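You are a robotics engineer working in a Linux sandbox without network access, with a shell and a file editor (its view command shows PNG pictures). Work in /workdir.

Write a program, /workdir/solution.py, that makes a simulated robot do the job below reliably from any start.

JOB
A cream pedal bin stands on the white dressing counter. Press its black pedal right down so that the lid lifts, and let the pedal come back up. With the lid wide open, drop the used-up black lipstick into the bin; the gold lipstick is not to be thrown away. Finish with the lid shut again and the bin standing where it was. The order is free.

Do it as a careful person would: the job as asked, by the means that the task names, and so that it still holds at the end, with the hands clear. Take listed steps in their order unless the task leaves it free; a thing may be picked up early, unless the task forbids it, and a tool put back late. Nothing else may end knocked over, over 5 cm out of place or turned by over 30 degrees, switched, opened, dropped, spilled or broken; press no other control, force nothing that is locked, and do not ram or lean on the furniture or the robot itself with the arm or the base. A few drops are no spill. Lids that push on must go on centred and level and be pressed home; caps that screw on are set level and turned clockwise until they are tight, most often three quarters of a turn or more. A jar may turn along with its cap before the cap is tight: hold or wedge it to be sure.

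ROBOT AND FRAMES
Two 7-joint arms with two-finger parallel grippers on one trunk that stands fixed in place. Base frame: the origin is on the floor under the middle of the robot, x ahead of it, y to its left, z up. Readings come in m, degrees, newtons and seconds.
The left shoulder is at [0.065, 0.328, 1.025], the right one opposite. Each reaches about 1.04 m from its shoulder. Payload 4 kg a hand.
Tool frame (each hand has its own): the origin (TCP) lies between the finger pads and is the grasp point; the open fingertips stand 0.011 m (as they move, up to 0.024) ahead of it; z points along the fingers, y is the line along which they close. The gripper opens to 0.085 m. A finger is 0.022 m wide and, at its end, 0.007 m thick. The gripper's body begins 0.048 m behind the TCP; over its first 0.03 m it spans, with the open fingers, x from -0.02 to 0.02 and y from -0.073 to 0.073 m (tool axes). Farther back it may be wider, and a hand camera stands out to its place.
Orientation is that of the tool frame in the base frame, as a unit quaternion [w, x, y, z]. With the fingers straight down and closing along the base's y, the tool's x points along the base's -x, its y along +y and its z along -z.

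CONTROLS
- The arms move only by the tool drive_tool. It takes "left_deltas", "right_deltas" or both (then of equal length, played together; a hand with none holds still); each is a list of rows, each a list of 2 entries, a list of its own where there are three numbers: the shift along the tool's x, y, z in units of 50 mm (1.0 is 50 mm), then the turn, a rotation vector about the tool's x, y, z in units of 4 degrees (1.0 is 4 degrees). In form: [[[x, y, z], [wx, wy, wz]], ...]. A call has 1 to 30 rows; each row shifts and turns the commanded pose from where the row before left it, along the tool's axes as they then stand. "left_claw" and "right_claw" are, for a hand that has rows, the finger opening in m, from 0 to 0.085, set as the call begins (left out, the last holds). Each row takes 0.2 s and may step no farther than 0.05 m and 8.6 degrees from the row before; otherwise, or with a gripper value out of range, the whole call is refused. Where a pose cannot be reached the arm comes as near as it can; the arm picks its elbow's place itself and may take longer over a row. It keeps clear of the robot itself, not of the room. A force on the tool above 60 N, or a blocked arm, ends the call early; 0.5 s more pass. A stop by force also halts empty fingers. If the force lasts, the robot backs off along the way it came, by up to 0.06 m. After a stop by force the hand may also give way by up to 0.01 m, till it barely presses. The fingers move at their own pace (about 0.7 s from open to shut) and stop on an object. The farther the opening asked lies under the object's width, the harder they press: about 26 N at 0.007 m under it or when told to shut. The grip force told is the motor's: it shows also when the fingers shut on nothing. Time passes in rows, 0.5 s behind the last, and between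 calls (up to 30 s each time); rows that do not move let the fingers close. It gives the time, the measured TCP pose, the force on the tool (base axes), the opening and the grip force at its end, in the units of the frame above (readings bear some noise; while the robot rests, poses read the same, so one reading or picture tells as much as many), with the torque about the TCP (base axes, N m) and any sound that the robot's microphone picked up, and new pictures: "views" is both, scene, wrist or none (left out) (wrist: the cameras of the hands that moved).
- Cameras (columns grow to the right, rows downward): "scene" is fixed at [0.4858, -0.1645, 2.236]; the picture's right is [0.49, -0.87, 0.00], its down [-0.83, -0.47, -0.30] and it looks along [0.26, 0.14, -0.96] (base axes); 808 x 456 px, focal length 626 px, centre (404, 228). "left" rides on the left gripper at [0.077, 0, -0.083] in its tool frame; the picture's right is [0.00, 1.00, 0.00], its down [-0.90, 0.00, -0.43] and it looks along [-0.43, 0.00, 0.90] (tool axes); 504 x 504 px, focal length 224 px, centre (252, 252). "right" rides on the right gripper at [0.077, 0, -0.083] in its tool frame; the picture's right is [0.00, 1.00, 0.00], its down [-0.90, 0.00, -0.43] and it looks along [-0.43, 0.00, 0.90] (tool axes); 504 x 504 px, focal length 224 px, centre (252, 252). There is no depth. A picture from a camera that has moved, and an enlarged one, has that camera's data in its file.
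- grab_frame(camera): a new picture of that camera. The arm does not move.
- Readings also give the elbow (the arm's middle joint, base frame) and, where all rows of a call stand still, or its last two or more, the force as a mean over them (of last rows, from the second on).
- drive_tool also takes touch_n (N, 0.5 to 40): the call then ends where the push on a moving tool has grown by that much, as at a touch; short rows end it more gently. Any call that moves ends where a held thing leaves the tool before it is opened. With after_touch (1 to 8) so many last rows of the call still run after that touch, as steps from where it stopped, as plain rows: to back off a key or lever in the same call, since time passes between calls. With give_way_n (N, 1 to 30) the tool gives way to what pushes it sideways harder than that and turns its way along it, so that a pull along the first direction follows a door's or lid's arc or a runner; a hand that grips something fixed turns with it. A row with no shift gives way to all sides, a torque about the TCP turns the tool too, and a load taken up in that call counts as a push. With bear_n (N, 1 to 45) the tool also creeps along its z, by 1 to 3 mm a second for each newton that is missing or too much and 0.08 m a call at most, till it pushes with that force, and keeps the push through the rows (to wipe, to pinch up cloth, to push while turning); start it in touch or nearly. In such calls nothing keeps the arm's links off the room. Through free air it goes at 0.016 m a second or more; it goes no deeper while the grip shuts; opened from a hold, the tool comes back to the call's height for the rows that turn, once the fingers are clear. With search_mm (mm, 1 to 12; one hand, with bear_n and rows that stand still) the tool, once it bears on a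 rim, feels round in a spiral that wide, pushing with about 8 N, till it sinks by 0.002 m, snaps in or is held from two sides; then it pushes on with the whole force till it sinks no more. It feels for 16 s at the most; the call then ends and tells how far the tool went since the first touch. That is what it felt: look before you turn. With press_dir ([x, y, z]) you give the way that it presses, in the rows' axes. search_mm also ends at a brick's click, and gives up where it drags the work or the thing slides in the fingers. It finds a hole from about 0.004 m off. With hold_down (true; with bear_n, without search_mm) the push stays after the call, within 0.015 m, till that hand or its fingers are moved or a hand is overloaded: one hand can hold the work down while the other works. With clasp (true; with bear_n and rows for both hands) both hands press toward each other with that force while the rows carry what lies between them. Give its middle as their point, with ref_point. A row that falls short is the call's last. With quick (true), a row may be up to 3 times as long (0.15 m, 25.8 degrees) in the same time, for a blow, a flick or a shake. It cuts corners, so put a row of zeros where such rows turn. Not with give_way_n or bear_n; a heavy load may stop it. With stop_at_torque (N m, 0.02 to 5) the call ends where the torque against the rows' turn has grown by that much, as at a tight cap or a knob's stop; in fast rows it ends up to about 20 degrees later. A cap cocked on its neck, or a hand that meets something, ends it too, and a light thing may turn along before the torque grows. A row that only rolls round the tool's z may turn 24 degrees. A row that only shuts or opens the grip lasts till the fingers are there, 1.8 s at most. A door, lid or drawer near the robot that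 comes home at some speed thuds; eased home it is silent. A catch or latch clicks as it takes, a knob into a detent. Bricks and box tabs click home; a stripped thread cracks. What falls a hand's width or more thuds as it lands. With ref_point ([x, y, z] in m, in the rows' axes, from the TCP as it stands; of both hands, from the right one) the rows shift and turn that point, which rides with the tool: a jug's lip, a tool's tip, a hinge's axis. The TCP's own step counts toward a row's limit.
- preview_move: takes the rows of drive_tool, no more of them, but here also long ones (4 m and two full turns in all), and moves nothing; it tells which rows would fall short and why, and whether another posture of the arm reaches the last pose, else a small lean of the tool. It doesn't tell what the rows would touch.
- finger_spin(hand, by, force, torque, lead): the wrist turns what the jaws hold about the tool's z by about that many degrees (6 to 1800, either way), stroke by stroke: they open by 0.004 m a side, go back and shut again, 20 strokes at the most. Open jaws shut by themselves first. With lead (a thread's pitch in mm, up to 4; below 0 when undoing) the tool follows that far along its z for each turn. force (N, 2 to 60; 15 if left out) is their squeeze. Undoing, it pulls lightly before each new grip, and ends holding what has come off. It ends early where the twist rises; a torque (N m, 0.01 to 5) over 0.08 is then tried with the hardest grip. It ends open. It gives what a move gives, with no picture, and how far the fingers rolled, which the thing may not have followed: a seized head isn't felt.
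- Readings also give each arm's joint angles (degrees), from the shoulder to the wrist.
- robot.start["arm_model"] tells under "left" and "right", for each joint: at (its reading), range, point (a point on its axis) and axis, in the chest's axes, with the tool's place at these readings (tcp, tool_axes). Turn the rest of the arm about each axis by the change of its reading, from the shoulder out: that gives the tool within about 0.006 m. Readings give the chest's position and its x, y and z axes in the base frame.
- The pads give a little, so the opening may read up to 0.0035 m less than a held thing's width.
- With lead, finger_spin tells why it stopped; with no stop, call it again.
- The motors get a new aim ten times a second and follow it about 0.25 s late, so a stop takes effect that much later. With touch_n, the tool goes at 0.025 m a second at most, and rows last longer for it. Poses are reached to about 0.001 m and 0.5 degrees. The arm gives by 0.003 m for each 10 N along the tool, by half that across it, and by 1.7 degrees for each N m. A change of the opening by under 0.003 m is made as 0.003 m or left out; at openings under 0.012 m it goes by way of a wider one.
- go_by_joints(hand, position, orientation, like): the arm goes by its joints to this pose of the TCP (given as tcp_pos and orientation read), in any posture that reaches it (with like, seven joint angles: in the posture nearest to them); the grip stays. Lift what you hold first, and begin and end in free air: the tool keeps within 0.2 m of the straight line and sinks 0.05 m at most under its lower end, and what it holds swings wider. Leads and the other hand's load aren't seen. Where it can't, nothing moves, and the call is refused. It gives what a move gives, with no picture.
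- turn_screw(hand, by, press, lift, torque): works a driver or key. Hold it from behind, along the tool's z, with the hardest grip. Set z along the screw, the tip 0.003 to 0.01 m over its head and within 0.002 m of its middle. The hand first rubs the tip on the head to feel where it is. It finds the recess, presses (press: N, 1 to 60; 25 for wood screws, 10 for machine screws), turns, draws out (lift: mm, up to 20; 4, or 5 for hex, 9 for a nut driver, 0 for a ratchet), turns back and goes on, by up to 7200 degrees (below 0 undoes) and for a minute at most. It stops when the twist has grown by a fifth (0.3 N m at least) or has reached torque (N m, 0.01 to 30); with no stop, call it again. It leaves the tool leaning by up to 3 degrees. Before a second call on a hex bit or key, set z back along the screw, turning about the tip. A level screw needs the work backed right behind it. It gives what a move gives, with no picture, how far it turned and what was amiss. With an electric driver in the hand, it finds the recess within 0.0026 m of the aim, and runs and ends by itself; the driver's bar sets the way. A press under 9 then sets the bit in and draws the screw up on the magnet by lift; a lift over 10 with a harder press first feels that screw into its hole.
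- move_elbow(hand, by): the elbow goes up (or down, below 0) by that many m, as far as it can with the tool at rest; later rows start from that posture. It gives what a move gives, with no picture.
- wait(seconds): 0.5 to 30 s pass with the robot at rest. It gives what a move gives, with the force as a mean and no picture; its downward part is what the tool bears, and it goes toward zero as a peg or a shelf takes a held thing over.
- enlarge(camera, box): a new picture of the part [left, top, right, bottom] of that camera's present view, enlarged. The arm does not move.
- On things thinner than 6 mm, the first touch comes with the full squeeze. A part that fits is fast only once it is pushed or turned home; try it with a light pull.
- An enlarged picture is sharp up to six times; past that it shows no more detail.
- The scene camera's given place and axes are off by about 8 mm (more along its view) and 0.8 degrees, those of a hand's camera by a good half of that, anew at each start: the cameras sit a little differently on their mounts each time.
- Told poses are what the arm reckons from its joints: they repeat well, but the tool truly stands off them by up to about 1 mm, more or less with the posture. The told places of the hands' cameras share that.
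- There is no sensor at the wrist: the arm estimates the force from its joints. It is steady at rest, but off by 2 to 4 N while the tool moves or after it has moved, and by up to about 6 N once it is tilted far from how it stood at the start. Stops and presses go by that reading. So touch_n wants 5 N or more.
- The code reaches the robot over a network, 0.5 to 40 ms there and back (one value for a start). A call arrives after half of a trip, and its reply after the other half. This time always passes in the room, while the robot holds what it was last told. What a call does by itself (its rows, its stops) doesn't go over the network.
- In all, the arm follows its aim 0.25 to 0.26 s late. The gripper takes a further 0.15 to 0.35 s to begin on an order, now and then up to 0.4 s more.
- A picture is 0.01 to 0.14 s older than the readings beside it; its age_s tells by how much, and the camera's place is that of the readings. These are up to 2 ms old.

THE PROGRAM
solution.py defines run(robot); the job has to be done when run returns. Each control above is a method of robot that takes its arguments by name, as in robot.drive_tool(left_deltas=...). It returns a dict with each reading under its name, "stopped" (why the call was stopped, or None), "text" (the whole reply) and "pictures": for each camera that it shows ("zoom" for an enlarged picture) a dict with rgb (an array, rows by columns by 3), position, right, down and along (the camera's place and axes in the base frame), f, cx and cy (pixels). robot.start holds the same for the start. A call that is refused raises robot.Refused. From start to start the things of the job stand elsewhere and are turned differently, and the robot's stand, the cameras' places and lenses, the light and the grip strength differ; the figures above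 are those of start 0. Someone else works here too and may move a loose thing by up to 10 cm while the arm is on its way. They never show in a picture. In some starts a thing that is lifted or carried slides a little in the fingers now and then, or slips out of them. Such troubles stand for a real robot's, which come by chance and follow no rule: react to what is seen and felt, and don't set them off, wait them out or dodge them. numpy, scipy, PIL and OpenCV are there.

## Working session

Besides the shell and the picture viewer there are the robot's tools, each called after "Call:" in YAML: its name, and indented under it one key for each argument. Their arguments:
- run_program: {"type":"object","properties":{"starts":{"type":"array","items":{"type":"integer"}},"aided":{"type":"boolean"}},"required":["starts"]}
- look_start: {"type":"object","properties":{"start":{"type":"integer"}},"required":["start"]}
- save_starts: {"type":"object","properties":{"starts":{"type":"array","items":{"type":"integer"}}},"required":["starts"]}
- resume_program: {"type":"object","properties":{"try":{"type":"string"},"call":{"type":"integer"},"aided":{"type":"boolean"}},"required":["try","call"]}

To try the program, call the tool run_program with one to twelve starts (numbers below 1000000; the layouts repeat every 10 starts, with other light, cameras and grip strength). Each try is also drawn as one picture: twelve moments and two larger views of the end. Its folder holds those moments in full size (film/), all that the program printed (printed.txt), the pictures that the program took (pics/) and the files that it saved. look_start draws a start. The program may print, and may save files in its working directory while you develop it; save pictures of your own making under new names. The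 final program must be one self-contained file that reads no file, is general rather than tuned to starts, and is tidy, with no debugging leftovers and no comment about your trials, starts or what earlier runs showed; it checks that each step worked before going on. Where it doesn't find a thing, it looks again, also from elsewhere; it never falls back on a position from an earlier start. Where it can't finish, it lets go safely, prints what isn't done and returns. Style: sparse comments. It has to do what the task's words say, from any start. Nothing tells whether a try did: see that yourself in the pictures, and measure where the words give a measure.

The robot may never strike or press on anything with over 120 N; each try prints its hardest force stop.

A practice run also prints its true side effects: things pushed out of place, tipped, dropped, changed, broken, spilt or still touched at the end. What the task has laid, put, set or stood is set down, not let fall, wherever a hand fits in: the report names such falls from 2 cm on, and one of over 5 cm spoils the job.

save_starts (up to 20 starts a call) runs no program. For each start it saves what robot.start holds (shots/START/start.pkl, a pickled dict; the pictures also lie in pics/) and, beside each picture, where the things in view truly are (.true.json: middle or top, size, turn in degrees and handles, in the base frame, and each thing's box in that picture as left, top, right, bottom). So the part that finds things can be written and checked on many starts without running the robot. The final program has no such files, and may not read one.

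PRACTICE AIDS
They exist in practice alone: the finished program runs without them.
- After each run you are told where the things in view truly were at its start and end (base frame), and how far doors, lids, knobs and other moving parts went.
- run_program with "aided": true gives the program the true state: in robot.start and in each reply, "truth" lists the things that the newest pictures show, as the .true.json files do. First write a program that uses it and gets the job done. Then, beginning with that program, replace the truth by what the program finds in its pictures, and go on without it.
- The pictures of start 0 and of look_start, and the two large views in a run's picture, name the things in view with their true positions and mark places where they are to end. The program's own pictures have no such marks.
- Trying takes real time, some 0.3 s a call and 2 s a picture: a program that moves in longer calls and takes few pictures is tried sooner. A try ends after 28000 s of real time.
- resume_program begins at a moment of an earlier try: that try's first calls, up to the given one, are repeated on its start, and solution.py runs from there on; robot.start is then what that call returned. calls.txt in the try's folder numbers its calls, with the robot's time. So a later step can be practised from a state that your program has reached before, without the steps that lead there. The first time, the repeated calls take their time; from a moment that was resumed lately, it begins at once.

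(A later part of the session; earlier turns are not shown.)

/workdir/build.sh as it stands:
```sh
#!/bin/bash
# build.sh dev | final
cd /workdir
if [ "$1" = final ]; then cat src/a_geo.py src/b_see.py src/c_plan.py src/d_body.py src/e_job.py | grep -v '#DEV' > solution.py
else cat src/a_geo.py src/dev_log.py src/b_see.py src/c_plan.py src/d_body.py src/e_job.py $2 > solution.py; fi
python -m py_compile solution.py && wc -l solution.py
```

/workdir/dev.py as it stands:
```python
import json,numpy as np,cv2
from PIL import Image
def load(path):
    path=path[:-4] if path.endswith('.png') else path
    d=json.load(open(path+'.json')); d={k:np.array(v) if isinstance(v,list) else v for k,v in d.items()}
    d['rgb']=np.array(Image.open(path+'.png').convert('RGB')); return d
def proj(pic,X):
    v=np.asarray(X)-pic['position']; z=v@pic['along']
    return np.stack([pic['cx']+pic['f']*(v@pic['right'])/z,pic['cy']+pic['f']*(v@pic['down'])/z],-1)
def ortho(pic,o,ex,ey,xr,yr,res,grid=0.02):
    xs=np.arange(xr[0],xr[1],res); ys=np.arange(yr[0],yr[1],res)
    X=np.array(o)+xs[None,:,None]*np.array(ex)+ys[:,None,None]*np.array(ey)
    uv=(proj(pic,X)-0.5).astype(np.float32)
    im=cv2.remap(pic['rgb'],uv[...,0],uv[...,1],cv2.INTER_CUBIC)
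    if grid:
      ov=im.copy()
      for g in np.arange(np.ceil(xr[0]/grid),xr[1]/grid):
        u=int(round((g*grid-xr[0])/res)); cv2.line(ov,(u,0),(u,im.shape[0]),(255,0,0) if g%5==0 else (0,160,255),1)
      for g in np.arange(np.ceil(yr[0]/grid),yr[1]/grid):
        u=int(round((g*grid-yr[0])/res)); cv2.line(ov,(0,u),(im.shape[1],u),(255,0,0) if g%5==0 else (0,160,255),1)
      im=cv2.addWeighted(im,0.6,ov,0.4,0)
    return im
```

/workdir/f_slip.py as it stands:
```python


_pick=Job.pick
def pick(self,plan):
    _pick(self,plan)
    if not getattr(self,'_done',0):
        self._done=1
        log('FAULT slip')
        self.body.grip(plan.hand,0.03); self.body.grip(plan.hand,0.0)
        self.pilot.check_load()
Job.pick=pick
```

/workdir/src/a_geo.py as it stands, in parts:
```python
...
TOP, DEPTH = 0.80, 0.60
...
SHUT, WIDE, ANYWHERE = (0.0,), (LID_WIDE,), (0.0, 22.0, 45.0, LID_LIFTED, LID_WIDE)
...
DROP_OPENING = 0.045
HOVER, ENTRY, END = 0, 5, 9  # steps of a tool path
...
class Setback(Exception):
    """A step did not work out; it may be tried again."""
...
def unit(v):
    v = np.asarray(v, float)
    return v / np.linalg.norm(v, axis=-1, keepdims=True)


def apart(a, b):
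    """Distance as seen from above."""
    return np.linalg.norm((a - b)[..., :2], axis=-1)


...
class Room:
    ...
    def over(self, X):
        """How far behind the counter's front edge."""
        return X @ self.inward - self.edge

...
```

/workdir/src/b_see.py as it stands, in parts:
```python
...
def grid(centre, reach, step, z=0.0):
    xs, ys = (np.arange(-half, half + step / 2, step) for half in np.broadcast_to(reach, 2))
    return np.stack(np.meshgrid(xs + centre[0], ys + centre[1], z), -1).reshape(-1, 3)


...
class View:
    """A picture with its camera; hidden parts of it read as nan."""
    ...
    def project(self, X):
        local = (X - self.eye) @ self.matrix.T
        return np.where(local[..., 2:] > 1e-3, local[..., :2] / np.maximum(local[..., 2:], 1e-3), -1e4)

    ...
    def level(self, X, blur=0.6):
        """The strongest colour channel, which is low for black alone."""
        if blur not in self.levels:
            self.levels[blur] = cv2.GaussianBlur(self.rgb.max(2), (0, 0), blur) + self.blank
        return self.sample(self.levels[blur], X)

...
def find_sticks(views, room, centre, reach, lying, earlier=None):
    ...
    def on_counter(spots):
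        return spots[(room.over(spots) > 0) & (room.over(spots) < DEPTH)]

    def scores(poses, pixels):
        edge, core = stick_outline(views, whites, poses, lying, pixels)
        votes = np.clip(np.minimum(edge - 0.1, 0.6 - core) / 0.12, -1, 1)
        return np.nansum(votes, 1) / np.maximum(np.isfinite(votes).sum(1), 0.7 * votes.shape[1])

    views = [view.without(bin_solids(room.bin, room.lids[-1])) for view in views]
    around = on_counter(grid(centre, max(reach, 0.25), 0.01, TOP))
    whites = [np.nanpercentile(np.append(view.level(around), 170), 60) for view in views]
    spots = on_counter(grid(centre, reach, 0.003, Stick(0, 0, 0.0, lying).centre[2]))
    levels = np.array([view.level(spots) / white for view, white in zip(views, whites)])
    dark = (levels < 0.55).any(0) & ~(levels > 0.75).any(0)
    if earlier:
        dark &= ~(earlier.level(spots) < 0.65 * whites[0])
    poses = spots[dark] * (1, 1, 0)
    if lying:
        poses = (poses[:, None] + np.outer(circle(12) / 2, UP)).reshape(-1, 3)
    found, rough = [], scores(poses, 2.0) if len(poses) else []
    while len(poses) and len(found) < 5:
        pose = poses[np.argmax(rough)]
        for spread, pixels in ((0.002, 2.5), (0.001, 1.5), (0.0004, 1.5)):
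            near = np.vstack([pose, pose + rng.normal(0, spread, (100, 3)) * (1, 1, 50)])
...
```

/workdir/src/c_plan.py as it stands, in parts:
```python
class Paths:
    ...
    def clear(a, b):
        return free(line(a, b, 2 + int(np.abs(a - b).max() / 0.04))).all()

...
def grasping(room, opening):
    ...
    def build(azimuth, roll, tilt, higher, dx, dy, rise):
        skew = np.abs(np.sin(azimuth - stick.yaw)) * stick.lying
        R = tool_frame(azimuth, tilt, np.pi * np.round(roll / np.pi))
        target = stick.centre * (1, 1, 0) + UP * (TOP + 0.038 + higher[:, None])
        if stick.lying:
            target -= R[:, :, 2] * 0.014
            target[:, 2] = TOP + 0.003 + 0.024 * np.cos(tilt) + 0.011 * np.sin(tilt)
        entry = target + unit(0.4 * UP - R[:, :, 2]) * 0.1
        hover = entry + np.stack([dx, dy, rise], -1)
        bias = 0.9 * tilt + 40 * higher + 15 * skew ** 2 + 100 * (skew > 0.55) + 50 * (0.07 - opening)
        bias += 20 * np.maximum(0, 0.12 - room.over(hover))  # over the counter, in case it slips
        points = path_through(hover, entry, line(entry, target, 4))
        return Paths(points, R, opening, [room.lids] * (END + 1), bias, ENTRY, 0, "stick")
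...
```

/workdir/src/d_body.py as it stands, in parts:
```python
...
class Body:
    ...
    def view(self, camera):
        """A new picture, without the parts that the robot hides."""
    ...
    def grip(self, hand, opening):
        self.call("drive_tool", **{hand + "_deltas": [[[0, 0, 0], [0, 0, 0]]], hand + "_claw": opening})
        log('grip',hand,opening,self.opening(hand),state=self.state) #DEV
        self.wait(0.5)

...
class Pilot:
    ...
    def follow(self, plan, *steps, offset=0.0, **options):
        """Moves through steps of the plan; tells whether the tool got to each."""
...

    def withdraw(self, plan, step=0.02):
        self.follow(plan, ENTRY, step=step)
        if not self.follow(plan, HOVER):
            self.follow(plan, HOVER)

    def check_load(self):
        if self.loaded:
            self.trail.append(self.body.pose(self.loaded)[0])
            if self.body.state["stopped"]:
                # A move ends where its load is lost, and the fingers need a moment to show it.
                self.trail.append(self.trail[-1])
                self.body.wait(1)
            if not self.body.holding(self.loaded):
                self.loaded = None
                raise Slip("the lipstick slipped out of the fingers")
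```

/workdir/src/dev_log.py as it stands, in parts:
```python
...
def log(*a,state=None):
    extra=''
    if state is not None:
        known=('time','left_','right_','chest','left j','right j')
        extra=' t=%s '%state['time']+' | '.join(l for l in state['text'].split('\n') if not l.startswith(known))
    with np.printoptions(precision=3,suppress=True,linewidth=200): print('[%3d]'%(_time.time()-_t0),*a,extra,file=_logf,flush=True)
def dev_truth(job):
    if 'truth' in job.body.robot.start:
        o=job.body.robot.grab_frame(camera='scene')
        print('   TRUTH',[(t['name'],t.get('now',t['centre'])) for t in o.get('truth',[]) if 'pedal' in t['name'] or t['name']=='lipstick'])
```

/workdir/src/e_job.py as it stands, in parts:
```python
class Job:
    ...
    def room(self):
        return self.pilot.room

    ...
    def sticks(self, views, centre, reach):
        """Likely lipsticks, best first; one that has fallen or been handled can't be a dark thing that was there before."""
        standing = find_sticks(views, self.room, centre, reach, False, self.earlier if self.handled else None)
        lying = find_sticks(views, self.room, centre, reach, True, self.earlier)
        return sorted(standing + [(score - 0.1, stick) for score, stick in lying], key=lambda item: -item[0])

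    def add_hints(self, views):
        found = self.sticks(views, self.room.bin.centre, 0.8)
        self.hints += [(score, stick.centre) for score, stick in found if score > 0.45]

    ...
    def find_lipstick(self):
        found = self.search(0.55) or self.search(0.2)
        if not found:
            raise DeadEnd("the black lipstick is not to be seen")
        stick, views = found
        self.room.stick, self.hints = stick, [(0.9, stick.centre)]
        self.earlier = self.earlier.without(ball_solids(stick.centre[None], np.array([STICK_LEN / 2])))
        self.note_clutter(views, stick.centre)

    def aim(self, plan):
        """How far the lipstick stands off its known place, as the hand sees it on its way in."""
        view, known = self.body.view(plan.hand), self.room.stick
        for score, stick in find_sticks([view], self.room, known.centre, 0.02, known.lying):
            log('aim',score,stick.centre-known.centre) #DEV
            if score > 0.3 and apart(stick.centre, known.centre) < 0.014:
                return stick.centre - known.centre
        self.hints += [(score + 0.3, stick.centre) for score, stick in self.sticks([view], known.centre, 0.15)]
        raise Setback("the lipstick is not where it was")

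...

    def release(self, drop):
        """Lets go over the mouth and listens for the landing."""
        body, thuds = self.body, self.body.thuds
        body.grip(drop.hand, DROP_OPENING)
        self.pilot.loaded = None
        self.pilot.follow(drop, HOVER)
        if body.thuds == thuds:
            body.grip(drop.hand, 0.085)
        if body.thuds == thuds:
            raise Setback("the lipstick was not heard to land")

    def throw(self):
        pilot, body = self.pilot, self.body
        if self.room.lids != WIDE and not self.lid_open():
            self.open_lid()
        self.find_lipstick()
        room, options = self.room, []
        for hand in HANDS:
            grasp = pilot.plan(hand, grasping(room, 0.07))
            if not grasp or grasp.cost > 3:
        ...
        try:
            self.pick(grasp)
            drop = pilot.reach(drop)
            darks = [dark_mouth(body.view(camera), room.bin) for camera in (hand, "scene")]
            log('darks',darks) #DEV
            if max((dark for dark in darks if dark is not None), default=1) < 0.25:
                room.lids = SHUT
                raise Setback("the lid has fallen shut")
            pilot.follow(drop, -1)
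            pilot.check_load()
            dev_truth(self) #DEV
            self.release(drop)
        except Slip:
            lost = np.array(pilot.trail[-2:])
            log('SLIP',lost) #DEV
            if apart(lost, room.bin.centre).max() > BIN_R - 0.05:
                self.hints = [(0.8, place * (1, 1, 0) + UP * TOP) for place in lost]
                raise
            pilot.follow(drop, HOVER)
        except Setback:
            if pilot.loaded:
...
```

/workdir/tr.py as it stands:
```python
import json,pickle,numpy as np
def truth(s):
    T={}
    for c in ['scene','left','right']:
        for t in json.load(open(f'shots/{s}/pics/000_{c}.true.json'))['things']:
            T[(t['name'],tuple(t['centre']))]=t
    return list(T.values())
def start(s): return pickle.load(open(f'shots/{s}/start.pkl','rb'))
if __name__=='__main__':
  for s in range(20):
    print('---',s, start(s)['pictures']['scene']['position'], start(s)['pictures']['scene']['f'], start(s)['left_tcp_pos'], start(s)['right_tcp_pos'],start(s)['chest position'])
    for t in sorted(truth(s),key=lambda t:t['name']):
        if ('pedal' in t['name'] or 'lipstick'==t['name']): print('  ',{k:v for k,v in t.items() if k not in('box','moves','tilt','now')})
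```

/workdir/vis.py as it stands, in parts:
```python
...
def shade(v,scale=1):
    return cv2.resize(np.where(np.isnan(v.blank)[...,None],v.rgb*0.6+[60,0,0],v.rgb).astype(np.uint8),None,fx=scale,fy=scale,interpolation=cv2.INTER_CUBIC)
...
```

```bash
cd /workdir && cat > ed.py <<'E'
def sub(f,a,b):
    s=open(f).read(); assert s.count(a)==1,(f,a,s.count(a)); open(f,'w').write(s.replace(a,b))
def span(f,a,b,new):
    s=open(f).read(); i=s.index(a); j=s.index(b,i) if b else len(s); open(f,'w').write(s[:i]+new+s[j:])
A,B,C,D,J=['src/%s.py'%n for n in ('a_geo','b_see','c_plan','d_body','e_job')]
E
python - <<'E'
from ed import *
sub(B,'''    def scores(poses, pixels):
        edge, core''','''    def white(view):
        return np.nanpercentile(np.append(view.level(on_counter(grid(centre, max(reach, 0.25), 0.01, TOP))), 170), 60)

    def scores(poses, pixels):
        edge, core''')
sub(B,'''    around = on_counter(grid(centre, max(reach, 0.25), 0.01, TOP))
    whites = [np.nanpercentile(np.append(view.level(around), 170), 60) for view in views]
''','''    whites = [white(view) for view in views]
''')
sub(B,"levels = np.array([view.level(spots) / white for view, white in zip(views, whites)])","levels = np.array([view.level(spots) for view in views]) / np.array(whites)[:, None]")
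sub(B,"0.65 * whites[0])","0.55 * white(earlier))")
span(D,'    def withdraw(','    def check_load','''    def withdraw(self, plan, step=0.02):
        for goal, pace in ((ENTRY, step), (HOVER, 0.02)):
            if not self.follow(plan, goal, step=pace):
                self.follow(plan, goal, step=pace)

''')
span(J,'    def release(','    def throw(','''    def release(self, drop):
        """Lets go low over the mouth and listens for the landing."""
        pilot, body = self.pilot, self.body
        try:
            pilot.follow(drop, -1)
            pilot.check_load()
            thuds = body.thuds
            body.grip(drop.hand, DROP_OPENING)
            pilot.loaded = None
        finally:
            pilot.follow(drop, HOVER)
        if body.thuds == thuds:
            body.grip(drop.hand, 0.085)
        if body.thuds == thuds:
            raise Setback("the lipstick was not heard to land")

''')
sub(J,'''            pilot.follow(drop, -1)
            pilot.check_load()
            dev_truth(self) #DEV
            self.release(drop)
''','''            self.release(drop)
''')
sub(J,'''                raise
            pilot.follow(drop, HOVER)
''','''                raise
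''')
sub(J,'''        stick, views = found
''','''        stick, views = found
        if self.room.stick and apart(stick.centre, self.room.stick.centre) > 0.02:
            for arm in self.body.arms.values():
                arm.shunned.clear()
''')
sub(J,'''        self.hints += [(score + 0.3, stick.centre) for score, stick in self.sticks([view], known.centre, 0.15)]
''','''        self.add_hints([view])
''')
E
./build.sh dev f_slip.py
```

```text
1316 solution.py
```

Call:
run_program:
  starts: [0,1,2,4]

```text
start 0: the program ran to its end; ended at 254 s after 113 calls; force stops 0; side effects: gold lipstick tipped; gold lipstick was pushed out of place; picture: runs/014_start0/film.png
truly, at the start (base frame, m): pedal middle [0.689, 0.047, 0.839], turned to -0.0 degrees (shut 0.0, open 6.0); pedal bin lid middle [0.795, -0.057, 1.163], turned to -0.0 degrees (shut 0.0, open 94.0); lipstick middle [0.643, 0.134, 0.825], turned 45.0 degrees; pedal bin middle [0.796, -0.058, 0.972], turned -134.0 degrees; straightener arm middle [0.387, 0.457, 0.846], turned to 11.0 degrees (shut 0.0, open 11.0); lipstick cap middle [0.544, 0.233, 0.85], turned 45.0 degrees; hair straightener middle [0.417, 0.488, 0.821], turned -45.0 degrees; heat mat middle [0.417, 0.488, 0.801], turned -45.0 degrees; lipstick middle [0.544, 0.233, 0.825], turned 45.0 degrees; facial steamer switch middle [0.654, 0.328, 0.873], turned to -0.0 degrees (shut 0.0, open 14.0); hair straightener on button middle [0.491, 0.562, 0.84], slid to -0.0 (shut 0.0, open 0.003); facial steamer middle [0.686, 0.403, 0.931], turned -45.0 degrees; lipstick cap middle [0.643, 0.134, 0.85], turned 45.0 degrees
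truly, at the end (base frame, m): pedal middle [0.689, 0.047, 0.839], turned to -0.0 degrees (shut 0.0, open 6.0); pedal bin lid middle [0.795, -0.057, 1.163], turned to -0.0 degrees (shut 0.0, open 94.0); lipstick middle [0.872, -0.093, 0.835], turned -122.0 degrees; pedal bin middle [0.796, -0.058, 0.972], turned -134.0 degrees; straightener arm middle [0.387, 0.457, 0.846], turned to 11.0 degrees (shut 0.0, open 11.0)
truly, parts that move: pedal turns from 0 (shut) to 6 (open) degrees: -0 at the start, -0 to 6.5 on the way, -0 at the end; pedal bin lid turns from 0 (shut) to 94 (open) degrees: -0 at the start, -0 to 94 on the way, -0 at the end; straightener arm turns from 0 (shut) to 11 (open) degrees: 11 at the start, 11 to 11 on the way, 11 at the end; facial steamer switch turns from 0 (shut) to 14 (open) degrees: -0 at the start, -0 to -0 on the way, -0 at the end; hair straightener on button slides from 0 (shut) to 3 (open) mm: -0 at the start, -0 to -0 on the way, -0 at the end; wax warmer dial turns from 0 (shut) to 120 (open) degrees: 0 at the start, 0 to 0 on the way, 0 at the end; nail lamp short timer button slides from 0 (shut) to 3 (open) mm: -0 at the start, -0 to -0 on the way, -0 at the end; medicine cabinet tablet door turns from 0 (shut) to 110 (open) degrees: 0 at the start, 0 to 0 on the way, 0 at the end
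dropping the black lipstick into the bin: the lipstick slipped out of the fingers

start 1: the program ran to its end; ended at 227 s after 115 calls; force stops 0; side effects: none; picture: runs/014_start1/film.png
truly, at the start (base frame, m): pedal middle [0.557, -0.077, 0.839], turned to -0.0 degrees (shut 0.0, open 6.0); pedal bin lid middle [0.706, -0.073, 1.163], turned to -0.0 degrees (shut 0.0, open 94.0); lipstick middle [0.75, 0.14, 0.825], turned 0.0 degrees; pedal bin middle [0.707, -0.073, 0.972], turned -89.0 degrees; gel polish pot middle [0.67, -0.4, 0.809], turned 0.0 degrees
truly, at the end (base frame, m): pedal middle [0.557, -0.077, 0.839], turned to -0.0 degrees (shut 0.0, open 6.0); pedal bin lid middle [0.706, -0.073, 1.163], turned to -0.0 degrees (shut 0.0, open 94.0); lipstick middle [0.675, -0.072, 0.835], turned -84.0 degrees; pedal bin middle [0.707, -0.073, 0.972], turned -89.0 degrees
truly, parts that move: pedal turns from 0 (shut) to 6 (open) degrees: -0 at the start, -0 to 6.5 on the way, -0 at the end; pedal bin lid turns from 0 (shut) to 94 (open) degrees: -0 at the start, -0 to 94 on the way, -0 at the end; wax warmer dial turns from 0 (shut) to 120 (open) degrees: 0 at the start, 0 to 0 on the way, 0 at the end; medicine cabinet tablet door turns from 0 (shut) to 110 (open) degrees: 0 at the start, 0 to 0 on the way, 0 at the end; facial steamer switch turns from 0 (shut) to 14 (open) degrees: -0 at the start, -0 to -0 on the way, -0 at the end; straightener arm turns from 0 (shut) to 11 (open) degrees: 11 at the start, 11 to 11 on the way, 11 at the end; nail lamp short timer button slides from 0 (shut) to 3 (open) mm: -0 at the start, -0 to -0 on the way, -0 at the end; hair straightener on button slides from 0 (shut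) to 3 (open) mm: -0 at the start, -0 to -0 on the way, -0 at the end
dropping the black lipstick into the bin: the lipstick slipped out of the fingers

start 2: the program ran to its end; ended at 258 s after 110 calls; force stops 0; side effects: none; picture: runs/014_start2/film.png
truly, at the start (base frame, m): pedal middle [0.561, -0.308, 0.839], turned to -0.0 degrees (shut 0.0, open 6.0); pedal bin lid middle [0.665, -0.202, 1.163], turned to -0.0 degrees (shut 0.0, open 94.0); lipstick middle [0.912, -0.007, 0.825], turned -45.0 degrees; pedal bin middle [0.666, -0.201, 0.972], turned -44.0 degrees; nail brush middle [0.466, -0.437, 0.88], turned -56.0 degrees; brush pot middle [0.481, -0.453, 0.84], turned -45.0 degrees; gel polish pot middle [0.474, -0.332, 0.809], turned -45.0 degrees; face cream lid middle [0.375, -0.587, 0.847], turned -135.0 degrees; face cream jar middle [0.375, -0.587, 0.825], turned -135.0 degrees
truly, at the end (base frame, m): pedal middle [0.561, -0.308, 0.839], turned to -0.0 degrees (shut 0.0, open 6.0); pedal bin lid middle [0.665, -0.202, 1.163], turned to -0.0 degrees (shut 0.0, open 94.0); lipstick middle [0.635, -0.187, 0.835], turned -133.0 degrees; pedal bin middle [0.666, -0.201, 0.972], turned -44.0 degrees; face cream lid middle [0.375, -0.587, 0.847], turned -135.0 degrees; face cream jar middle [0.375, -0.587, 0.825], turned -135.0 degrees; nail brush middle [0.466, -0.437, 0.88], turned -56.0 degrees
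truly, parts that move: pedal turns from 0 (shut) to 6 (open) degrees: -0 at the start, -0 to 6.5 on the way, -0 at the end; pedal bin lid turns from 0 (shut) to 94 (open) degrees: -0 at the start, -0 to 94 on the way, -0 at the end; nail lamp long timer button slides from 0 (shut) to 3 (open) mm: -0 at the start, -0 to -0 on the way, -0 at the end; medicine cabinet tablet door turns from 0 (shut) to 110 (open) degrees: 0 at the start, 0 to 0 on the way, 0 at the end; eye shadow compact lid turns from 0 (shut) to 125 (open) degrees: -0 at the start, -0 to -0 on the way, -0 at the end; medicine cabinet plaster door turns from 0 (shut) to 110 (open) degrees: 0 at the start, 0 to 0 on the way, 0 at the end; nail lamp short timer button slides from 0 (shut) to 3 (open) mm: -0 at the start, -0 to -0 on the way, -0 at the end; dresser make-up drawer slides from 0 (shut) to 370 (open) mm: 0 at the start, 0 to 0 on the way, 0 at the end
dropping the black lipstick into the bin: the lipstick slipped out of the fingers

start 4: the program ran to its end; ended at 246 s after 114 calls; force stops 0; side effects: none; picture: runs/014_start4/film.png
truly, at the start (base frame, m): pedal middle [0.689, 0.193, 0.839], turned to -0.0 degrees (shut 0.0, open 6.0); pedal bin lid middle [0.665, 0.34, 1.163], turned to -0.0 degrees (shut 0.0, open 94.0); pedal bin middle [0.665, 0.341, 0.972], turned 9.0 degrees
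truly, at the end (base frame, m): pedal middle [0.689, 0.193, 0.839], turned to -0.0 degrees (shut 0.0, open 6.0); pedal bin lid middle [0.665, 0.34, 1.163], turned to -0.0 degrees (shut 0.0, open 94.0); lipstick middle [0.686, 0.352, 0.835], turned 107.0 degrees; pedal bin middle [0.665, 0.341, 0.972], turned 9.0 degrees
truly, parts that move: pedal turns from 0 (shut) to 6 (open) degrees: -0 at the start, -0 to 6.5 on the way, -0 at the end; pedal bin lid turns from 0 (shut) to 94 (open) degrees: -0 at the start, -0 to 94 on the way, -0 at the end; nail lamp long timer button slides from 0 (shut) to 3 (open) mm: -0 at the start, -0 to -0 on the way, -0 at the end; eye shadow compact lid turns from 0 (shut) to 125 (open) degrees: -0 at the start, -0 to -0 on the way, -0 at the end; dresser make-up drawer slides from 0 (shut) to 370 (open) mm: 0 at the start, 0 to 0 on the way, 0 at the end; nail lamp short timer button slides from 0 (shut) to 3 (open) mm: -0 at the start, -0 to -0 on the way, -0 at the end; wax warmer dial turns from 0 (shut) to 120 (open) degrees: 0 at the start, 0 to 0 on the way, 0 at the end; facial steamer switch turns from 0 (shut) to 14 (open) degrees: -0 at the start, -0 to -0 on the way, -0 at the end
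dropping the black lipstick into the bin: the lipstick slipped out of the fingers
```

```bash
cd /workdir; grep -A60 FAULT runs/014_start0/log.txt | grep -v swing | cut -c1-200 | head -60; grep -h -E 'REFUSED|refused' runs/014_*/log.txt runs/013_*/log.txt | cut -c1-330; ls runs/014_start0/pics | grep png | tr '\n' ' '
```

```text
[516] FAULT slip 
[522] KEYS {'stopped': None, 'time': 155.4, 'heard': 'thud', 'pictures': {}} 
[522] grip left 0.03 0.0299  t=155.4 heard: thud
[531] grip left 0.0 0.0  t=157.8 
[535] SLIP [[0.498 0.279 1.12 ]
 [0.498 0.279 1.12 ]] 
[535] SETBACK dropping the black lipstick into the bin the lipstick slipped out of the fingers 
[536]    cand True [0.665 0.136 2.897] 1.00 b/r 0.98 
[536] look for stick at [0.665 0.136 0.81 ] 
[536]    plan looking left cost 0.2 bias 0.0 awk 0.0 gap 0.070 tilt 26 
[537]    plan looking right cost 0.3 bias 0.0 awk 0.0 gap 0.080 tilt 26 
[537] travel left looking cost 0.2 2 
[548] arrival cost 0.003974505603263685 0.2490491752418533 
[554] grip left 0.085 0.0853  t=164.2 
[563] shift left [-0.061 -0.013 -0.031] [0.5063, 0.0941, 1.1364] [0.3, -1.0, 1.5] [0.1, 0.21, -0.03] 0.0853 None  t=166.8 
[570] shift left [0.017 0.066 0.016] [0.523, 0.1591, 1.1507] [0.2, -0.5, 2.0] [0.05, -0.05, -0.03] 0.0853 None  t=168.9 
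[572]    cand True [0.667 0.139 2.867] 1.00 b/r 0.95 
[572]    cand True [0.681 0.066 0.765] 0.00 b/r 0.00 
[572]    cand True [0.562 0.211 1.914] 0.00 b/r 0.48 
[573]    cand True [0.666 0.139 2.876] 1.00 b/r 0.95 
[573]    cand True [0.771 0.069 0.041] 0.00 b/r 0.00 
[573] STICK (array([0.667, 0.139, 0.81 ]), True, np.float64(2.8665462591632584)) 0.9 
[579]    plan grasping left cost 1.8 bias 0.3 awk 0.0 gap 0.030 tilt 12 
[580]    plan dropping left cost 1.2 bias 0.8 awk 0.0 gap 0.050 tilt 59 
[582]    plan grasping right cost 4.9 bias 1.6 awk 0.0 gap 0.023 tilt 19 
[585]    plan grasping right cost 5.4 bias 2.7 awk 0.0 gap 0.024 tilt 19 
[585]    plan dropping right cost 1.0 bias 0.7 awk 0.0 gap 0.049 tilt 56 
[618] grip left 0.07 0.07  t=184.2 
[621] travel left grasping cost 1.8 2 
[631] arrival cost 1.2597942512992935 1.8454849405729785 
[642] shift left [ 0.134 -0.13  -0.239] [0.6496, 0.145, 0.9285] [-0.5, -0.2, -0.1] [0.01, -0.09, 0.11] 0.07 None  t=194.4 
[643]    cand True [0.667 0.14  2.881] 0.93 b/r 0.98 
[643] aim 0.9264138747184049 [0.001 0.001 0.   ] 
[647] shift left [ 0.005 -0.    -0.026] [0.6543, 0.1445, 0.9029] [-0.4, 0.7, 1.0] [-0.07, 0.04, 0.18] 0.07 None  t=196.1 
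[656] shift left [ 0.01  -0.004 -0.074] [0.6653, 0.141, 0.8282] [-0.3, 0.8, 1.3] [-0.18, 0.12, 0.08] 0.07 None  t=199.7 
[661] grip left 0.0 0.0207  t=201.4 
[676] shift left [-0.014  0.004  0.099] [0.6511, 0.1457, 0.9265] [0.0, 0.8, -0.2] [-0.13, -0.01, -0.06] 0.0207 None  t=204.8 
[690] shift left [-0.135  0.13   0.24 ] [0.5156, 0.2758, 1.1656] [-0.6, -0.3, -0.2] [-0.01, -0.01, -0.01] 0.0207 None  t=208.5 
[691] travel left dropping cost 1.2 3 
[711] arrival cost 0.8246912573265217 1.2432415648335287 
[713] darks [np.float64(0.972972972972973), np.float64(1.0)] 
[718] shift left [-0.    -0.    -0.041] [0.7954, -0.0592, 1.2076] [-1.1, 0.6, 1.2] [0.12, 0.04, -0.14] 0.0207 None  t=213.9 
[722] KEYS {'stopped': None, 'time': 215.2, 'heard': 'thud, thud', 'pictures': {}} 
[722] grip left 0.045 0.0449  t=215.2 heard: thud, thud
[729] shift left [-0.     0.     0.041] [0.7954, -0.0586, 1.2501] [-1.5, 0.9, 1.4] [0.24, -0.03, -0.15] 0.0449 None  t=218.2 
[730]    plan pushing_lid left cost 118.2 bias 2.3 awk 0.0 gap -0.020 tilt 105 
[732]    plan pushing_lid right cost 1.6 bias 0.7 awk 0.0 gap 0.044 tilt 85 
[732]    plan resting left cost 0.7 bias 0.0 awk 0.0 gap 0.070 tilt 14 
[732] travel left resting cost 0.7 2 
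[753] arrival cost 1.7031659272869986e-13 0.7439957871599575 
[761] grip right 0.0 0.0  t=228.0 
[763] travel right pushing_lid cost 1.6 3 
[691] REFUSED go_by_joints it found no way there; nothing moved 
[691]   refused from/to left [   6.   31.  -68.   44. -118.  -48.  -34.] [  -0.   39.  -64.   43. -104.  -25.  -22.] 
[698] REFUSED go_by_joints it found no way there; nothing moved 
[698]   refused from/to left [   6.   31.  -68.   44. -118.  -48.  -34.] [  -3.   39.  -60.   44. -110.  -18.  -14.] 
000_left.png 000_right.png 000_scene.png 003_scene.png 007_left.png 009_left.png 012_left.png 020_right.png 021_scene.png 056_scene.png 057_scene.png 062_right.png 064_right.png 066_right.png 074_left.png 087_scene.png 091_left.png 093_left.png 096_left.png 103_left.png 113_left.png 114_scene.png 137_scene.png 
```

```bash
cd /workdir && cat > t20.py <<'E'
exec(open('vis.py').read())
d='runs/014_start0/pics/'
row=[]
for f,h in (('057_scene',70),('087_scene',70),('091_left',110),('137_scene',70)):
    v=View(load(d+f))
    u=v.project(np.array([0.58,0.2,0.82])).astype(int)
    im=shade(v)[max(0,u[1]-h):u[1]+h,max(0,u[0]-h):u[0]+h]
    row.append(cv2.resize(im,(340,340),interpolation=cv2.INTER_CUBIC))
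cv2.imwrite('out/a.png',np.hstack(row)[...,::-1])
E
python t20.py
```

```text
(no output)
```

View /workdir/out/a.png

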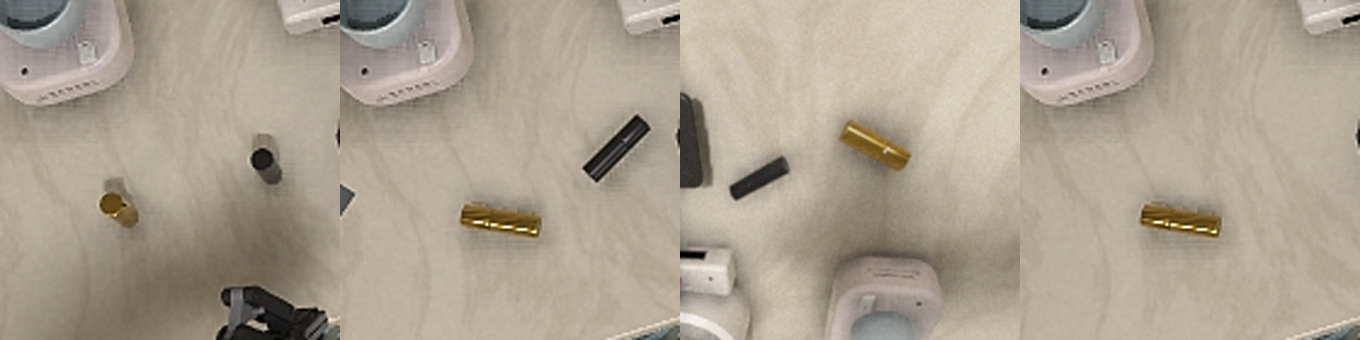

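```bash
cd /workdir && python - <<'E'
from ed import *
sub(C,'''        bias += 20 * np.maximum(0, 0.12 - room.over(hover))  # over the counter, in case it slips
''','''        # It is carried over the counter and by the short way, not above the other things.
        bias += 20 * np.maximum(0, 0.12 - room.over(hover))
        bias += 10 * np.maximum(0, apart(hover, room.bin.centre) - apart(stick.centre, room.bin.centre))
''')
E
cat > f_many.py <<'E'


_seen=set()
def once(k):
    if k in _seen: return False
    _seen.add(k); log('FAULT',k); return True
_fl=find_lid
_n=[0]
def find_lid(v):
    _n[0]+=1
    c,s=_fl(v); return c,(0 if _n[0]<=2 else s)
_pl=pushing_lid
def pushing_lid(room,start,end):
    return _pl(room,start,74 if end>start and once('short push') else end)
_find=Job.find_lipstick
def find_lipstick(self):
    _find(self)
    if once('moved'):
        r=self.room; away=unit((r.stick.centre-r.bin.centre)*(1,1,0))
        r.stick.centre=r.stick.centre+0.05*away+0.05*r.inward
        self.hints=[(0.9,r.stick.centre)]
Job.find_lipstick=find_lipstick
_rel=Job.release
def release(self,drop):
    if once('lid shut'):
        self.room.lids=SHUT; raise Setback('fake lid shut')
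    _rel(self,drop)
Job.release=release
E
./build.sh dev f_many.py
```

```text
1335 solution.py
```

Call:
run_program:
  starts: [3,5,7,9]

```text
start 3: the program ran to its end; ended at 450 s after 205 calls; force stops 0; side effects: none; picture: runs/015_start3/film.png
truly, at the start (base frame, m): pedal middle [0.547, 0.143, 0.839], turned to -0.0 degrees (shut 0.0, open 6.0); pedal bin lid middle [0.666, 0.054, 1.163], turned to -0.0 degrees (shut 0.0, open 94.0); lipstick middle [0.573, 0.205, 0.825], turned 45.0 degrees; pedal bin middle [0.667, 0.053, 0.972], turned -127.0 degrees; lipstick cap middle [0.474, 0.304, 0.85], turned 45.0 degrees; lipstick middle [0.474, 0.304, 0.825], turned 45.0 degrees; facial steamer switch middle [0.583, 0.399, 0.873], turned to -0.0 degrees (shut 0.0, open 14.0); straightener arm middle [0.316, 0.528, 0.846], turned to 11.0 degrees (shut 0.0, open 11.0); lipstick cap middle [0.573, 0.205, 0.85], turned 45.0 degrees; facial steamer middle [0.615, 0.474, 0.931], turned -45.0 degrees; hair straightener middle [0.346, 0.559, 0.821], turned -45.0 degrees; heat mat middle [0.346, 0.559, 0.801], turned -45.0 degrees; hair straightener on button middle [0.421, 0.633, 0.84], slid to -0.0 (shut 0.0, open 0.003)
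truly, at the end (base frame, m): pedal middle [0.547, 0.143, 0.839], turned to -0.0 degrees (shut 0.0, open 6.0); pedal bin lid middle [0.666, 0.054, 1.163], turned to -0.0 degrees (shut 0.0, open 94.0); pedal bin middle [0.667, 0.053, 0.972], turned -127.0 degrees; straightener arm middle [0.316, 0.528, 0.846], turned to 11.0 degrees (shut 0.0, open 11.0); lipstick cap middle [0.474, 0.304, 0.85], turned 45.0 degrees; lipstick middle [0.474, 0.304, 0.825], turned 45.0 degrees
truly, parts that move: pedal turns from 0 (shut) to 6 (open) degrees: -0 at the start, -0 to 6.5 on the way, -0 at the end; pedal bin lid turns from 0 (shut) to 94 (open) degrees: -0 at the start, -0 to 94 on the way, -0 at the end; facial steamer switch turns from 0 (shut) to 14 (open) degrees: -0 at the start, -0 to -0 on the way, -0 at the end; straightener arm turns from 0 (shut) to 11 (open) degrees: 11 at the start, 11 to 11 on the way, 11 at the end; hair straightener on button slides from 0 (shut) to 3 (open) mm: -0 at the start, -0 to -0 on the way, -0 at the end; wax warmer dial turns from 0 (shut) to 120 (open) degrees: 0 at the start, 0 to 0 on the way, 0 at the end; medicine cabinet tablet door turns from 0 (shut) to 110 (open) degrees: 0 at the start, 0 to 0 on the way, 0 at the end; nail lamp short timer button slides from 0 (shut) to 3 (open) mm: -0 at the start, -0 to -0 on the way, -0 at the end
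opening the lid: the lid did not stay open
dropping the black lipstick into the bin: the lipstick is not where it was
dropping the black lipstick into the bin: fake lid shut

start 5: the program ran to its end; ended at 402 s after 191 calls; force stops 0; side effects: bin tipped; bin on the floor; bin was pushed out of place; lipstick is still touched; lipstick/cap is still touched; picture: runs/015_start5/film.png
truly, at the start (base frame, m): pedal middle [0.627, -0.289, 0.839], turned to -0.0 degrees (shut 0.0, open 6.0); pedal bin lid middle [0.718, -0.171, 1.163], turned to -0.0 degrees (shut 0.0, open 94.0); lipstick middle [0.983, 0.064, 0.825], turned -45.0 degrees; pedal bin middle [0.719, -0.17, 0.972], turned -38.0 degrees; nail brush middle [0.536, -0.367, 0.88], turned -56.0 degrees; face cream lid middle [0.445, -0.516, 0.847], turned -135.0 degrees; brush pot middle [0.552, -0.382, 0.84], turned -45.0 degrees; face cream jar middle [0.445, -0.516, 0.825], turned -135.0 degrees; gel polish pot middle [0.544, -0.262, 0.809], turned -45.0 degrees; nail polish cap middle [0.544, -0.615, 0.854], turned -135.0 degrees
truly, at the end (base frame, m): pedal bin lid middle [-1.348, 0.519, 0.057], turned to 65.1 degrees (shut 0.0, open 94.0); lipstick middle [0.409, 0.313, 1.262], turned -46.0 degrees; pedal bin middle [-1.25, 0.236, 0.131], turned 18.0 degrees; lipstick cap middle [0.419, 0.31, 1.286], turned -46.0 degrees; nail brush middle [0.536, -0.367, 0.88], turned -56.0 degrees; brush pot middle [0.552, -0.382, 0.84], turned -45.0 degrees; gel polish pot middle [0.544, -0.262, 0.809], turned -45.0 degrees; face cream lid middle [0.445, -0.516, 0.847], turned -135.0 degrees; face cream jar middle [0.445, -0.516, 0.825], turned -135.0 degrees
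truly, parts that move: pedal turns from 0 (shut) to 6 (open) degrees: -0 at the start, -0 to 6.5 on the way, -0 at the end; pedal bin lid turns from 0 (shut) to 94 (open) degrees: -0 at the start, -0 to 94 on the way, 65.1 at the end; nail lamp long timer button slides from 0 (shut) to 3 (open) mm: -0 at the start, -0 to -0 on the way, -0 at the end; eye shadow compact lid turns from 0 (shut) to 125 (open) degrees: -0 at the start, -0 to -0 on the way, -0 at the end; medicine cabinet tablet door turns from 0 (shut) to 110 (open) degrees: 0 at the start, 0 to 0 on the way, 0 at the end; medicine cabinet plaster door turns from 0 (shut) to 110 (open) degrees: 0 at the start, 0 to 0 on the way, 0 at the end; sunday lid turns from 0 (shut) to 120 (open) degrees: -0 at the start, -0 to -0 on the way, -0 at the end; nail lamp short timer button slides from 0 (shut) to 3 (open) mm: -0 at the start, -0 to -0 on the way, -0 at the end
opening the lid: the lid did not stay open
dropping the black lipstick into the bin: the lipstick is not where it was
dropping the black lipstick into the bin: fake lid shut
dropping the black lipstick into the bin: the pedal is not to be seen
dropping the black lipstick into the bin: the bin is not to be seen
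dropping the black lipstick into the bin: the bin is not to be seen
dropping the black lipstick into the bin: the bin is not to be seen
Not done: dropping the black lipstick into the bin.

start 7: the program ran to its end; ended at 392 s after 181 calls; force stops 0; side effects: none; picture: runs/015_start7/film.png
truly, at the start (base frame, m): pedal middle [0.42, 0.262, 0.839], turned to -0.0 degrees (shut 0.0, open 6.0); pedal bin lid middle [0.527, 0.365, 1.163], turned to -0.0 degrees (shut 0.0, open 94.0); lipstick middle [0.396, 0.523, 0.825], turned 45.0 degrees; pedal bin middle [0.528, 0.366, 0.972], turned -46.0 degrees; lipstick cap middle [0.396, 0.523, 0.85], turned 45.0 degrees; lipstick cap middle [0.297, 0.622, 0.85], turned 45.0 degrees; lipstick middle [0.297, 0.622, 0.825], turned 45.0 degrees
truly, at the end (base frame, m): pedal middle [0.42, 0.262, 0.839], turned to -0.0 degrees (shut 0.0, open 6.0); pedal bin lid middle [0.527, 0.365, 1.163], turned to -0.0 degrees (shut 0.0, open 94.0); lipstick middle [0.567, 0.376, 0.835], turned 91.0 degrees; pedal bin middle [0.528, 0.366, 0.972], turned -46.0 degrees; lipstick cap middle [0.297, 0.622, 0.85], turned 45.0 degrees; straightener arm middle [0.139, 0.846, 0.846], turned to 11.0 degrees (shut 0.0, open 11.0); facial steamer switch middle [0.406, 0.717, 0.873], turned to -0.0 degrees (shut 0.0, open 14.0)
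truly, parts that move: pedal turns from 0 (shut) to 6 (open) degrees: -0 at the start, -0 to 6.5 on the way, -0 at the end; pedal bin lid turns from 0 (shut) to 94 (open) degrees: -0 at the start, -0 to 94 on the way, -0 at the end; facial steamer switch turns from 0 (shut) to 14 (open) degrees: -0 at the start, -0 to -0 on the way, -0 at the end; straightener arm turns from 0 (shut) to 11 (open) degrees: 11 at the start, 11 to 11 on the way, 11 at the end; hair straightener on button slides from 0 (shut) to 3 (open) mm: -0 at the start, -0 to -0 on the way, -0 at the end; nail lamp short timer button slides from 0 (shut) to 3 (open) mm: -0 at the start, -0 to -0 on the way, -0 at the end; medicine cabinet tablet door turns from 0 (shut) to 110 (open) degrees: 0 at the start, 0 to 0 on the way, 0 at the end; wax warmer dial turns from 0 (shut) to 120 (open) degrees: 0 at the start, 0 to 0 on the way, 0 at the end
opening the lid: the lid did not stay open
dropping the black lipstick into the bin: the lipstick is not where it was
dropping the black lipstick into the bin: fake lid shut

start 9: the program ran to its end; ended at 792 s after 315 calls; force stops 0; side effects: none; picture: runs/015_start9/film.png
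truly, at the start (base frame, m): pedal middle [0.755, -0.389, 0.839], turned to -0.0 degrees (shut 0.0, open 6.0); pedal bin lid middle [0.667, -0.269, 1.163], turned to -0.0 degrees (shut 0.0, open 94.0); lipstick middle [0.841, -0.148, 0.825], turned -45.0 degrees; pedal bin middle [0.667, -0.268, 0.972], turned 36.0 degrees; gel polish pot middle [0.403, -0.474, 0.809], turned -45.0 degrees; nail brush middle [0.395, -0.579, 0.88], turned -56.0 degrees; brush pot middle [0.41, -0.594, 0.84], turned -45.0 degrees
truly, at the end (base frame, m): pedal middle [0.756, -0.382, 0.839], turned to -0.0 degrees (shut 0.0, open 6.0); pedal bin lid middle [0.664, -0.264, 1.163], turned to -0.0 degrees (shut 0.0, open 94.0); lipstick middle [0.602, -0.29, 0.835], turned 45.0 degrees; pedal bin middle [0.664, -0.263, 0.972], turned 38.0 degrees; nail brush middle [0.395, -0.579, 0.88], turned -56.0 degrees; gel polish pot middle [0.403, -0.474, 0.809], turned -45.0 degrees; brush pot middle [0.41, -0.594, 0.84], turned -45.0 degrees; face cream lid middle [0.304, -0.728, 0.847], turned -135.0 degrees
truly, parts that move: pedal turns from 0 (shut) to 6 (open) degrees: -0 at the start, -0 to 6.5 on the way, -0 at the end; pedal bin lid turns from 0 (shut) to 94 (open) degrees: -0 at the start, -0 to 94 on the way, -0 at the end; nail lamp long timer button slides from 0 (shut) to 3 (open) mm: -0 at the start, -0 to -0 on the way, -0 at the end; nail lamp short timer button slides from 0 (shut) to 3 (open) mm: -0 at the start, -0 to -0 on the way, -0 at the end; medicine cabinet tablet door turns from 0 (shut) to 110 (open) degrees: 0 at the start, 0 to 0 on the way, 0 at the end; eye shadow compact lid turns from 0 (shut) to 125 (open) degrees: -0 at the start, -0 to -0 on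 the way, -0 at the end; wax warmer dial turns from 0 (shut) to 120 (open) degrees: 0 at the start, 0 to 0 on the way, 0 at the end; medicine cabinet plaster door turns from 0 (shut) to 110 (open) degrees: 0 at the start, 0 to 0 on the way, 0 at the end
opening the lid: out of reach
opening the lid: out of reach
opening the lid: the lid did not stay open
dropping the black lipstick into the bin: the lipstick is not where it was
dropping the black lipstick into the bin: fake lid shut
dropping the black lipstick into the bin: no free way for the arm
dropping the black lipstick into the bin: no free way for the arm
```

```bash
cd /workdir; grep -A48 'FAULT lid shut' runs/015_start5/log.txt | sed 's/np.float64//g' | cut -c1-210; echo; grep -B22 'FAULT lid shut' runs/015_start5/log.txt | sed 's/np.float64//g' | cut -c1-210
```

```text
[1030] FAULT lid shut 
[1030] travel left grasping cost 1.3 3 
[1036] swing left [ 28.  45.   7.  35. -14.  31.  15.] off [ 0.  0. -1.  0.  3. -0. -2.] [0.8587, -0.0799, 1.2606] 0.0203 None  t=310.2 
[1042] swing left [ 20.  51.   6.  44. -14.  22.  10.] off [-0. -0.  0. -3.  0.  4. -0.] [0.9278, 0.0443, 1.1337] 0.0203 None  t=311.4 
[1042] TRAVEL FAILED not there 
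[1042] travel left grasping cost 1.3 2 
[1045] swing left [ 20.  51.   6.  44. -14.  22.  10.] off [-0. -0.  0. -3.  0.  3. -0.] [0.9279, 0.0438, 1.1339] 0.0203 None  t=312.1 
[1045] TRAVEL FAILED not there 
[1045] travel left grasping cost 1.3 2 
[1048] swing left [ 20.  51.   6.  44. -14.  22.  10.] off [-0. -0.  0. -3.  0.  3. -0.] [0.928, 0.0438, 1.1339] 0.0203 None  t=312.9 
[1048] TRAVEL FAILED not there 
[1048] SETBACK dropping the black lipstick into the bin fake lid shut 
[1049] dark mouth 0.04126984126984127 
[1049]    plan resting left cost 0.6 bias 0.0 awk 0.0 gap 0.190 tilt 11 
[1049] travel left resting cost 0.6 2 
[1065] swing left [ 4. 31. 20. 62. -6. 55. 21.] off [-1. -0. -2.  0.  1. -0. -1.] [0.7496, 0.4524, 1.1219] 0.0203 None  t=315.9 
[1078] KEYS {'stopped': None, 'time': 318.8, 'heard': 'thud, thud, thud, click', 'pictures': {}} 
[1078] swing left [-12.  11.  33.  82.   3.  83.  31.] off [-2. -0. -2. -0.  1.  0. -1.] [0.3551, 0.6282, 1.1259] 0.0203 None  t=318.8 heard: thud, thud, thud, click
[1078] arrival cost 1.315293544486548e-13 0.578692801663155 
[1080] lid [ 0.36  -0.145  1.149] 0.35937998 
[1084] lid [ 0.36  -0.145  1.149] 0.35604143 
[1102]    plan looking left cost 1.9 bias 1.4 awk 0.0 gap 0.090 tilt 48 
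[1103]    plan looking right cost 2.5 bias 1.5 awk 0.0 gap 0.062 tilt 48 
[1103] travel left looking cost 1.9 2 
[1159] swing left [ -0.  25.  18.  76. -10.  54.  29.] off [-1.  0. -2. -0.  1.  0. -1.] [0.6687, 0.4525, 1.0752] 0.0203 None  t=336.7 
[1167] swing left [ 14.  38.   4.  71. -24.  25.  27.] off [-0. -0. -1.  0.  0. -1. -0.] [0.823, 0.135, 1.047] 0.0203 None  t=338.9 
[1167] arrival cost 1.3880012094480012 1.8823608634847135 
[1175] shift left [ 0.026 -0.047  0.045] [0.8499, 0.0876, 1.0927] [-0.4, 1.6, 2.6] [0.09, 0.34, 0.02] 0.0203 None  t=341.3 
[1183] shift left [-0.051 -0.018 -0.045] [0.7988, 0.0696, 1.0473] [-0.5, 0.8, 3.2] [0.17, 0.48, 0.0] 0.0203 None  t=342.9 
[1184] bin [ 1.109 -0.16   1.645] [ 1.069 -0.182  2.36 ] ((0.18543046357615894), (0.05454545454545454)) 
[1185]    plan looking left cost 1.5 bias 1.4 awk 0.0 gap 0.069 tilt 48 
[1186]    plan looking right cost 1.4 bias 0.8 awk 0.0 gap 0.078 tilt 34 
[1186]    plan resting left cost 0.5 bias 0.0 awk 0.0 gap 0.190 tilt 40 
[1186] travel left resting cost 0.5 2 
[1203] swing left [ 19.   9.  13.  82. -14.  46.  19.] off [-0.  0. -0. -0. -0.  0.  0.] [0.6396, 0.2041, 1.2121] 0.0203 None  t=346.8 
[1213] swing left [ 14. -20.  15.  93.  -9.  69.  21.] off [-0.  0. -0. -0. -0.  0.  0.] [0.4124, 0.3124, 1.2739] 0.0203 None  t=348.8 
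[1213] arrival cost 3.6244099675404547e-13 0.47777017368713004 
[1213] travel right looking cost 1.4 2 
[1223] swing right [ -5.   4.  12.  65. -12.  83. -82.] off [-2.  0. -3. -0.  0.  0. -0.] [0.5292, -0.3998, 1.2874] 0.0 None  t=351.1 
[1234] swing right [ 16.  39.   7.  40.   1.  67. -79.] off [ 1.  0.  2.  0. -1.  0.  0.] [0.7897, -0.1892, 1.1529] 0.0 None  t=353.3 
[1234] arrival cost 0.7935972036974409 1.43541547855893 
[1240] grip right 0.085 0.0847  t=355.1 
[1248] shift right [-0.006 -0.069 -0.006] [0.7834, -0.2584, 1.1477] [-2.1, -1.4, 1.2] [0.11, -0.2, 0.28] 0.0847 None  t=357.6 
[1254] shift right [-0.046  0.041 -0.031] [0.7374, -0.2172, 1.1171] [-1.4, -2.0, -0.8] [0.23, -0.23, 0.3] 0.0847 None  t=358.9 
[1255] bin [ 1.109 -0.16   1.645] [ 1.112 -0.168  3.161] ((0.30833333333333335), (0.16363636363636364)) 
[1256]    plan looking left cost 21.5 bias 20.9 awk 0.0 gap 0.051 tilt 59 
[1257]    plan looking right cost 11.1 bias 10.2 awk 0.0 gap 0.035 tilt 53 
[1257] travel right looking cost 11.1 2 
[1271] swing right [-13.  30.   0.  53. -32.  52. -75.] off [-0.  0. -0. -1.  1.  0. -1.] [0.8098, -0.364, 1.2373] 0.0853 None  t=363.0 

[871]    plan dropping left cost 1.1 bias 0.9 awk 0.0 gap 0.048 tilt 61 
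[875]    plan grasping right cost 6.7 bias 2.3 awk 0.0 gap 0.023 tilt 75 
[880]    plan grasping right cost 8.1 bias 3.0 awk 0.0 gap 0.022 tilt 79 
[880]    plan dropping right cost 0.8 bias 0.2 awk 0.0 gap 0.046 tilt 39 
[928] grip left 0.07 0.0705  t=282.2 
[931] travel left grasping cost 1.3 2 
[936] swing left [ 20.  51.   6.  44. -14.  22.  10.] off [-0.  0. -0. -0.  1.  0. -1.] [0.9295, 0.042, 1.1183] 0.0705 None  t=285.3 
[936] arrival cost 1.0488590533876294 1.2722310833762998 
[941] shift left [-0.018  0.043 -0.209] [0.9134, 0.0852, 0.9096] [-0.9, 1.6, 2.5] [0.17, 0.32, 0.06] 0.0705 None  t=288.1 
[942]    cand False [ 0.983  0.063 -0.298] 0.99 b/r 0.85 
[942] aim 0.9924317679944493 [0.003 0.002 0.   ] 
[946] shift left [ 0.018 -0.004 -0.018] [0.9323, 0.0816, 0.8919] [-1.0, 1.8, 2.1] [-0.02, 0.23, -0.07] 0.0705 None  t=289.8 
[956] shift left [ 0.051 -0.019 -0.052] [0.9823, 0.0625, 0.8387] [0.5, 0.9, 1.5] [0.08, 0.18, 0.0] 0.0705 None  t=293.4 
[961] grip left 0.0 0.0203  t=295.1 
[975] shift left [-0.07   0.023  0.07 ] [0.9122, 0.0845, 0.9083] [-0.2, 0.0, 2.3] [0.25, 0.42, 0.23] 0.0203 None  t=298.0 
[988] shift left [ 0.018 -0.042  0.21 ] [0.9292, 0.043, 1.1177] [-0.4, 1.2, 0.8] [0.06, 0.11, 0.08] 0.0203 None  t=300.8 
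[988] travel left dropping cost 1.1 4 
[1002] swing left [ 26.  49.  22.  16. -10.   8.  -6.] off [ 0.  0.  2. -1. -1.  1. -1.] [0.8999, 0.0029, 1.5205] 0.0203 None  t=303.1 
[1014] swing left [ 32.  29.   2.  38. -14.  11.   7.] off [-1.  0. -2. -0.  2. -0. -0.] [0.7333, -0.0884, 1.5868] 0.0203 None  t=305.5 
[1029] swing left [46. 40. 17. 40. -3. 40.  1.] off [-1. -0. -3. -0.  3.  0. -1.] [0.7416, -0.1768, 1.2487] 0.0203 None  t=308.4 
[1029] arrival cost 0.9064808929806251 1.1378919521515116 
[1030] darks [None, (1.0)] 
[1030] FAULT lid shut 
```

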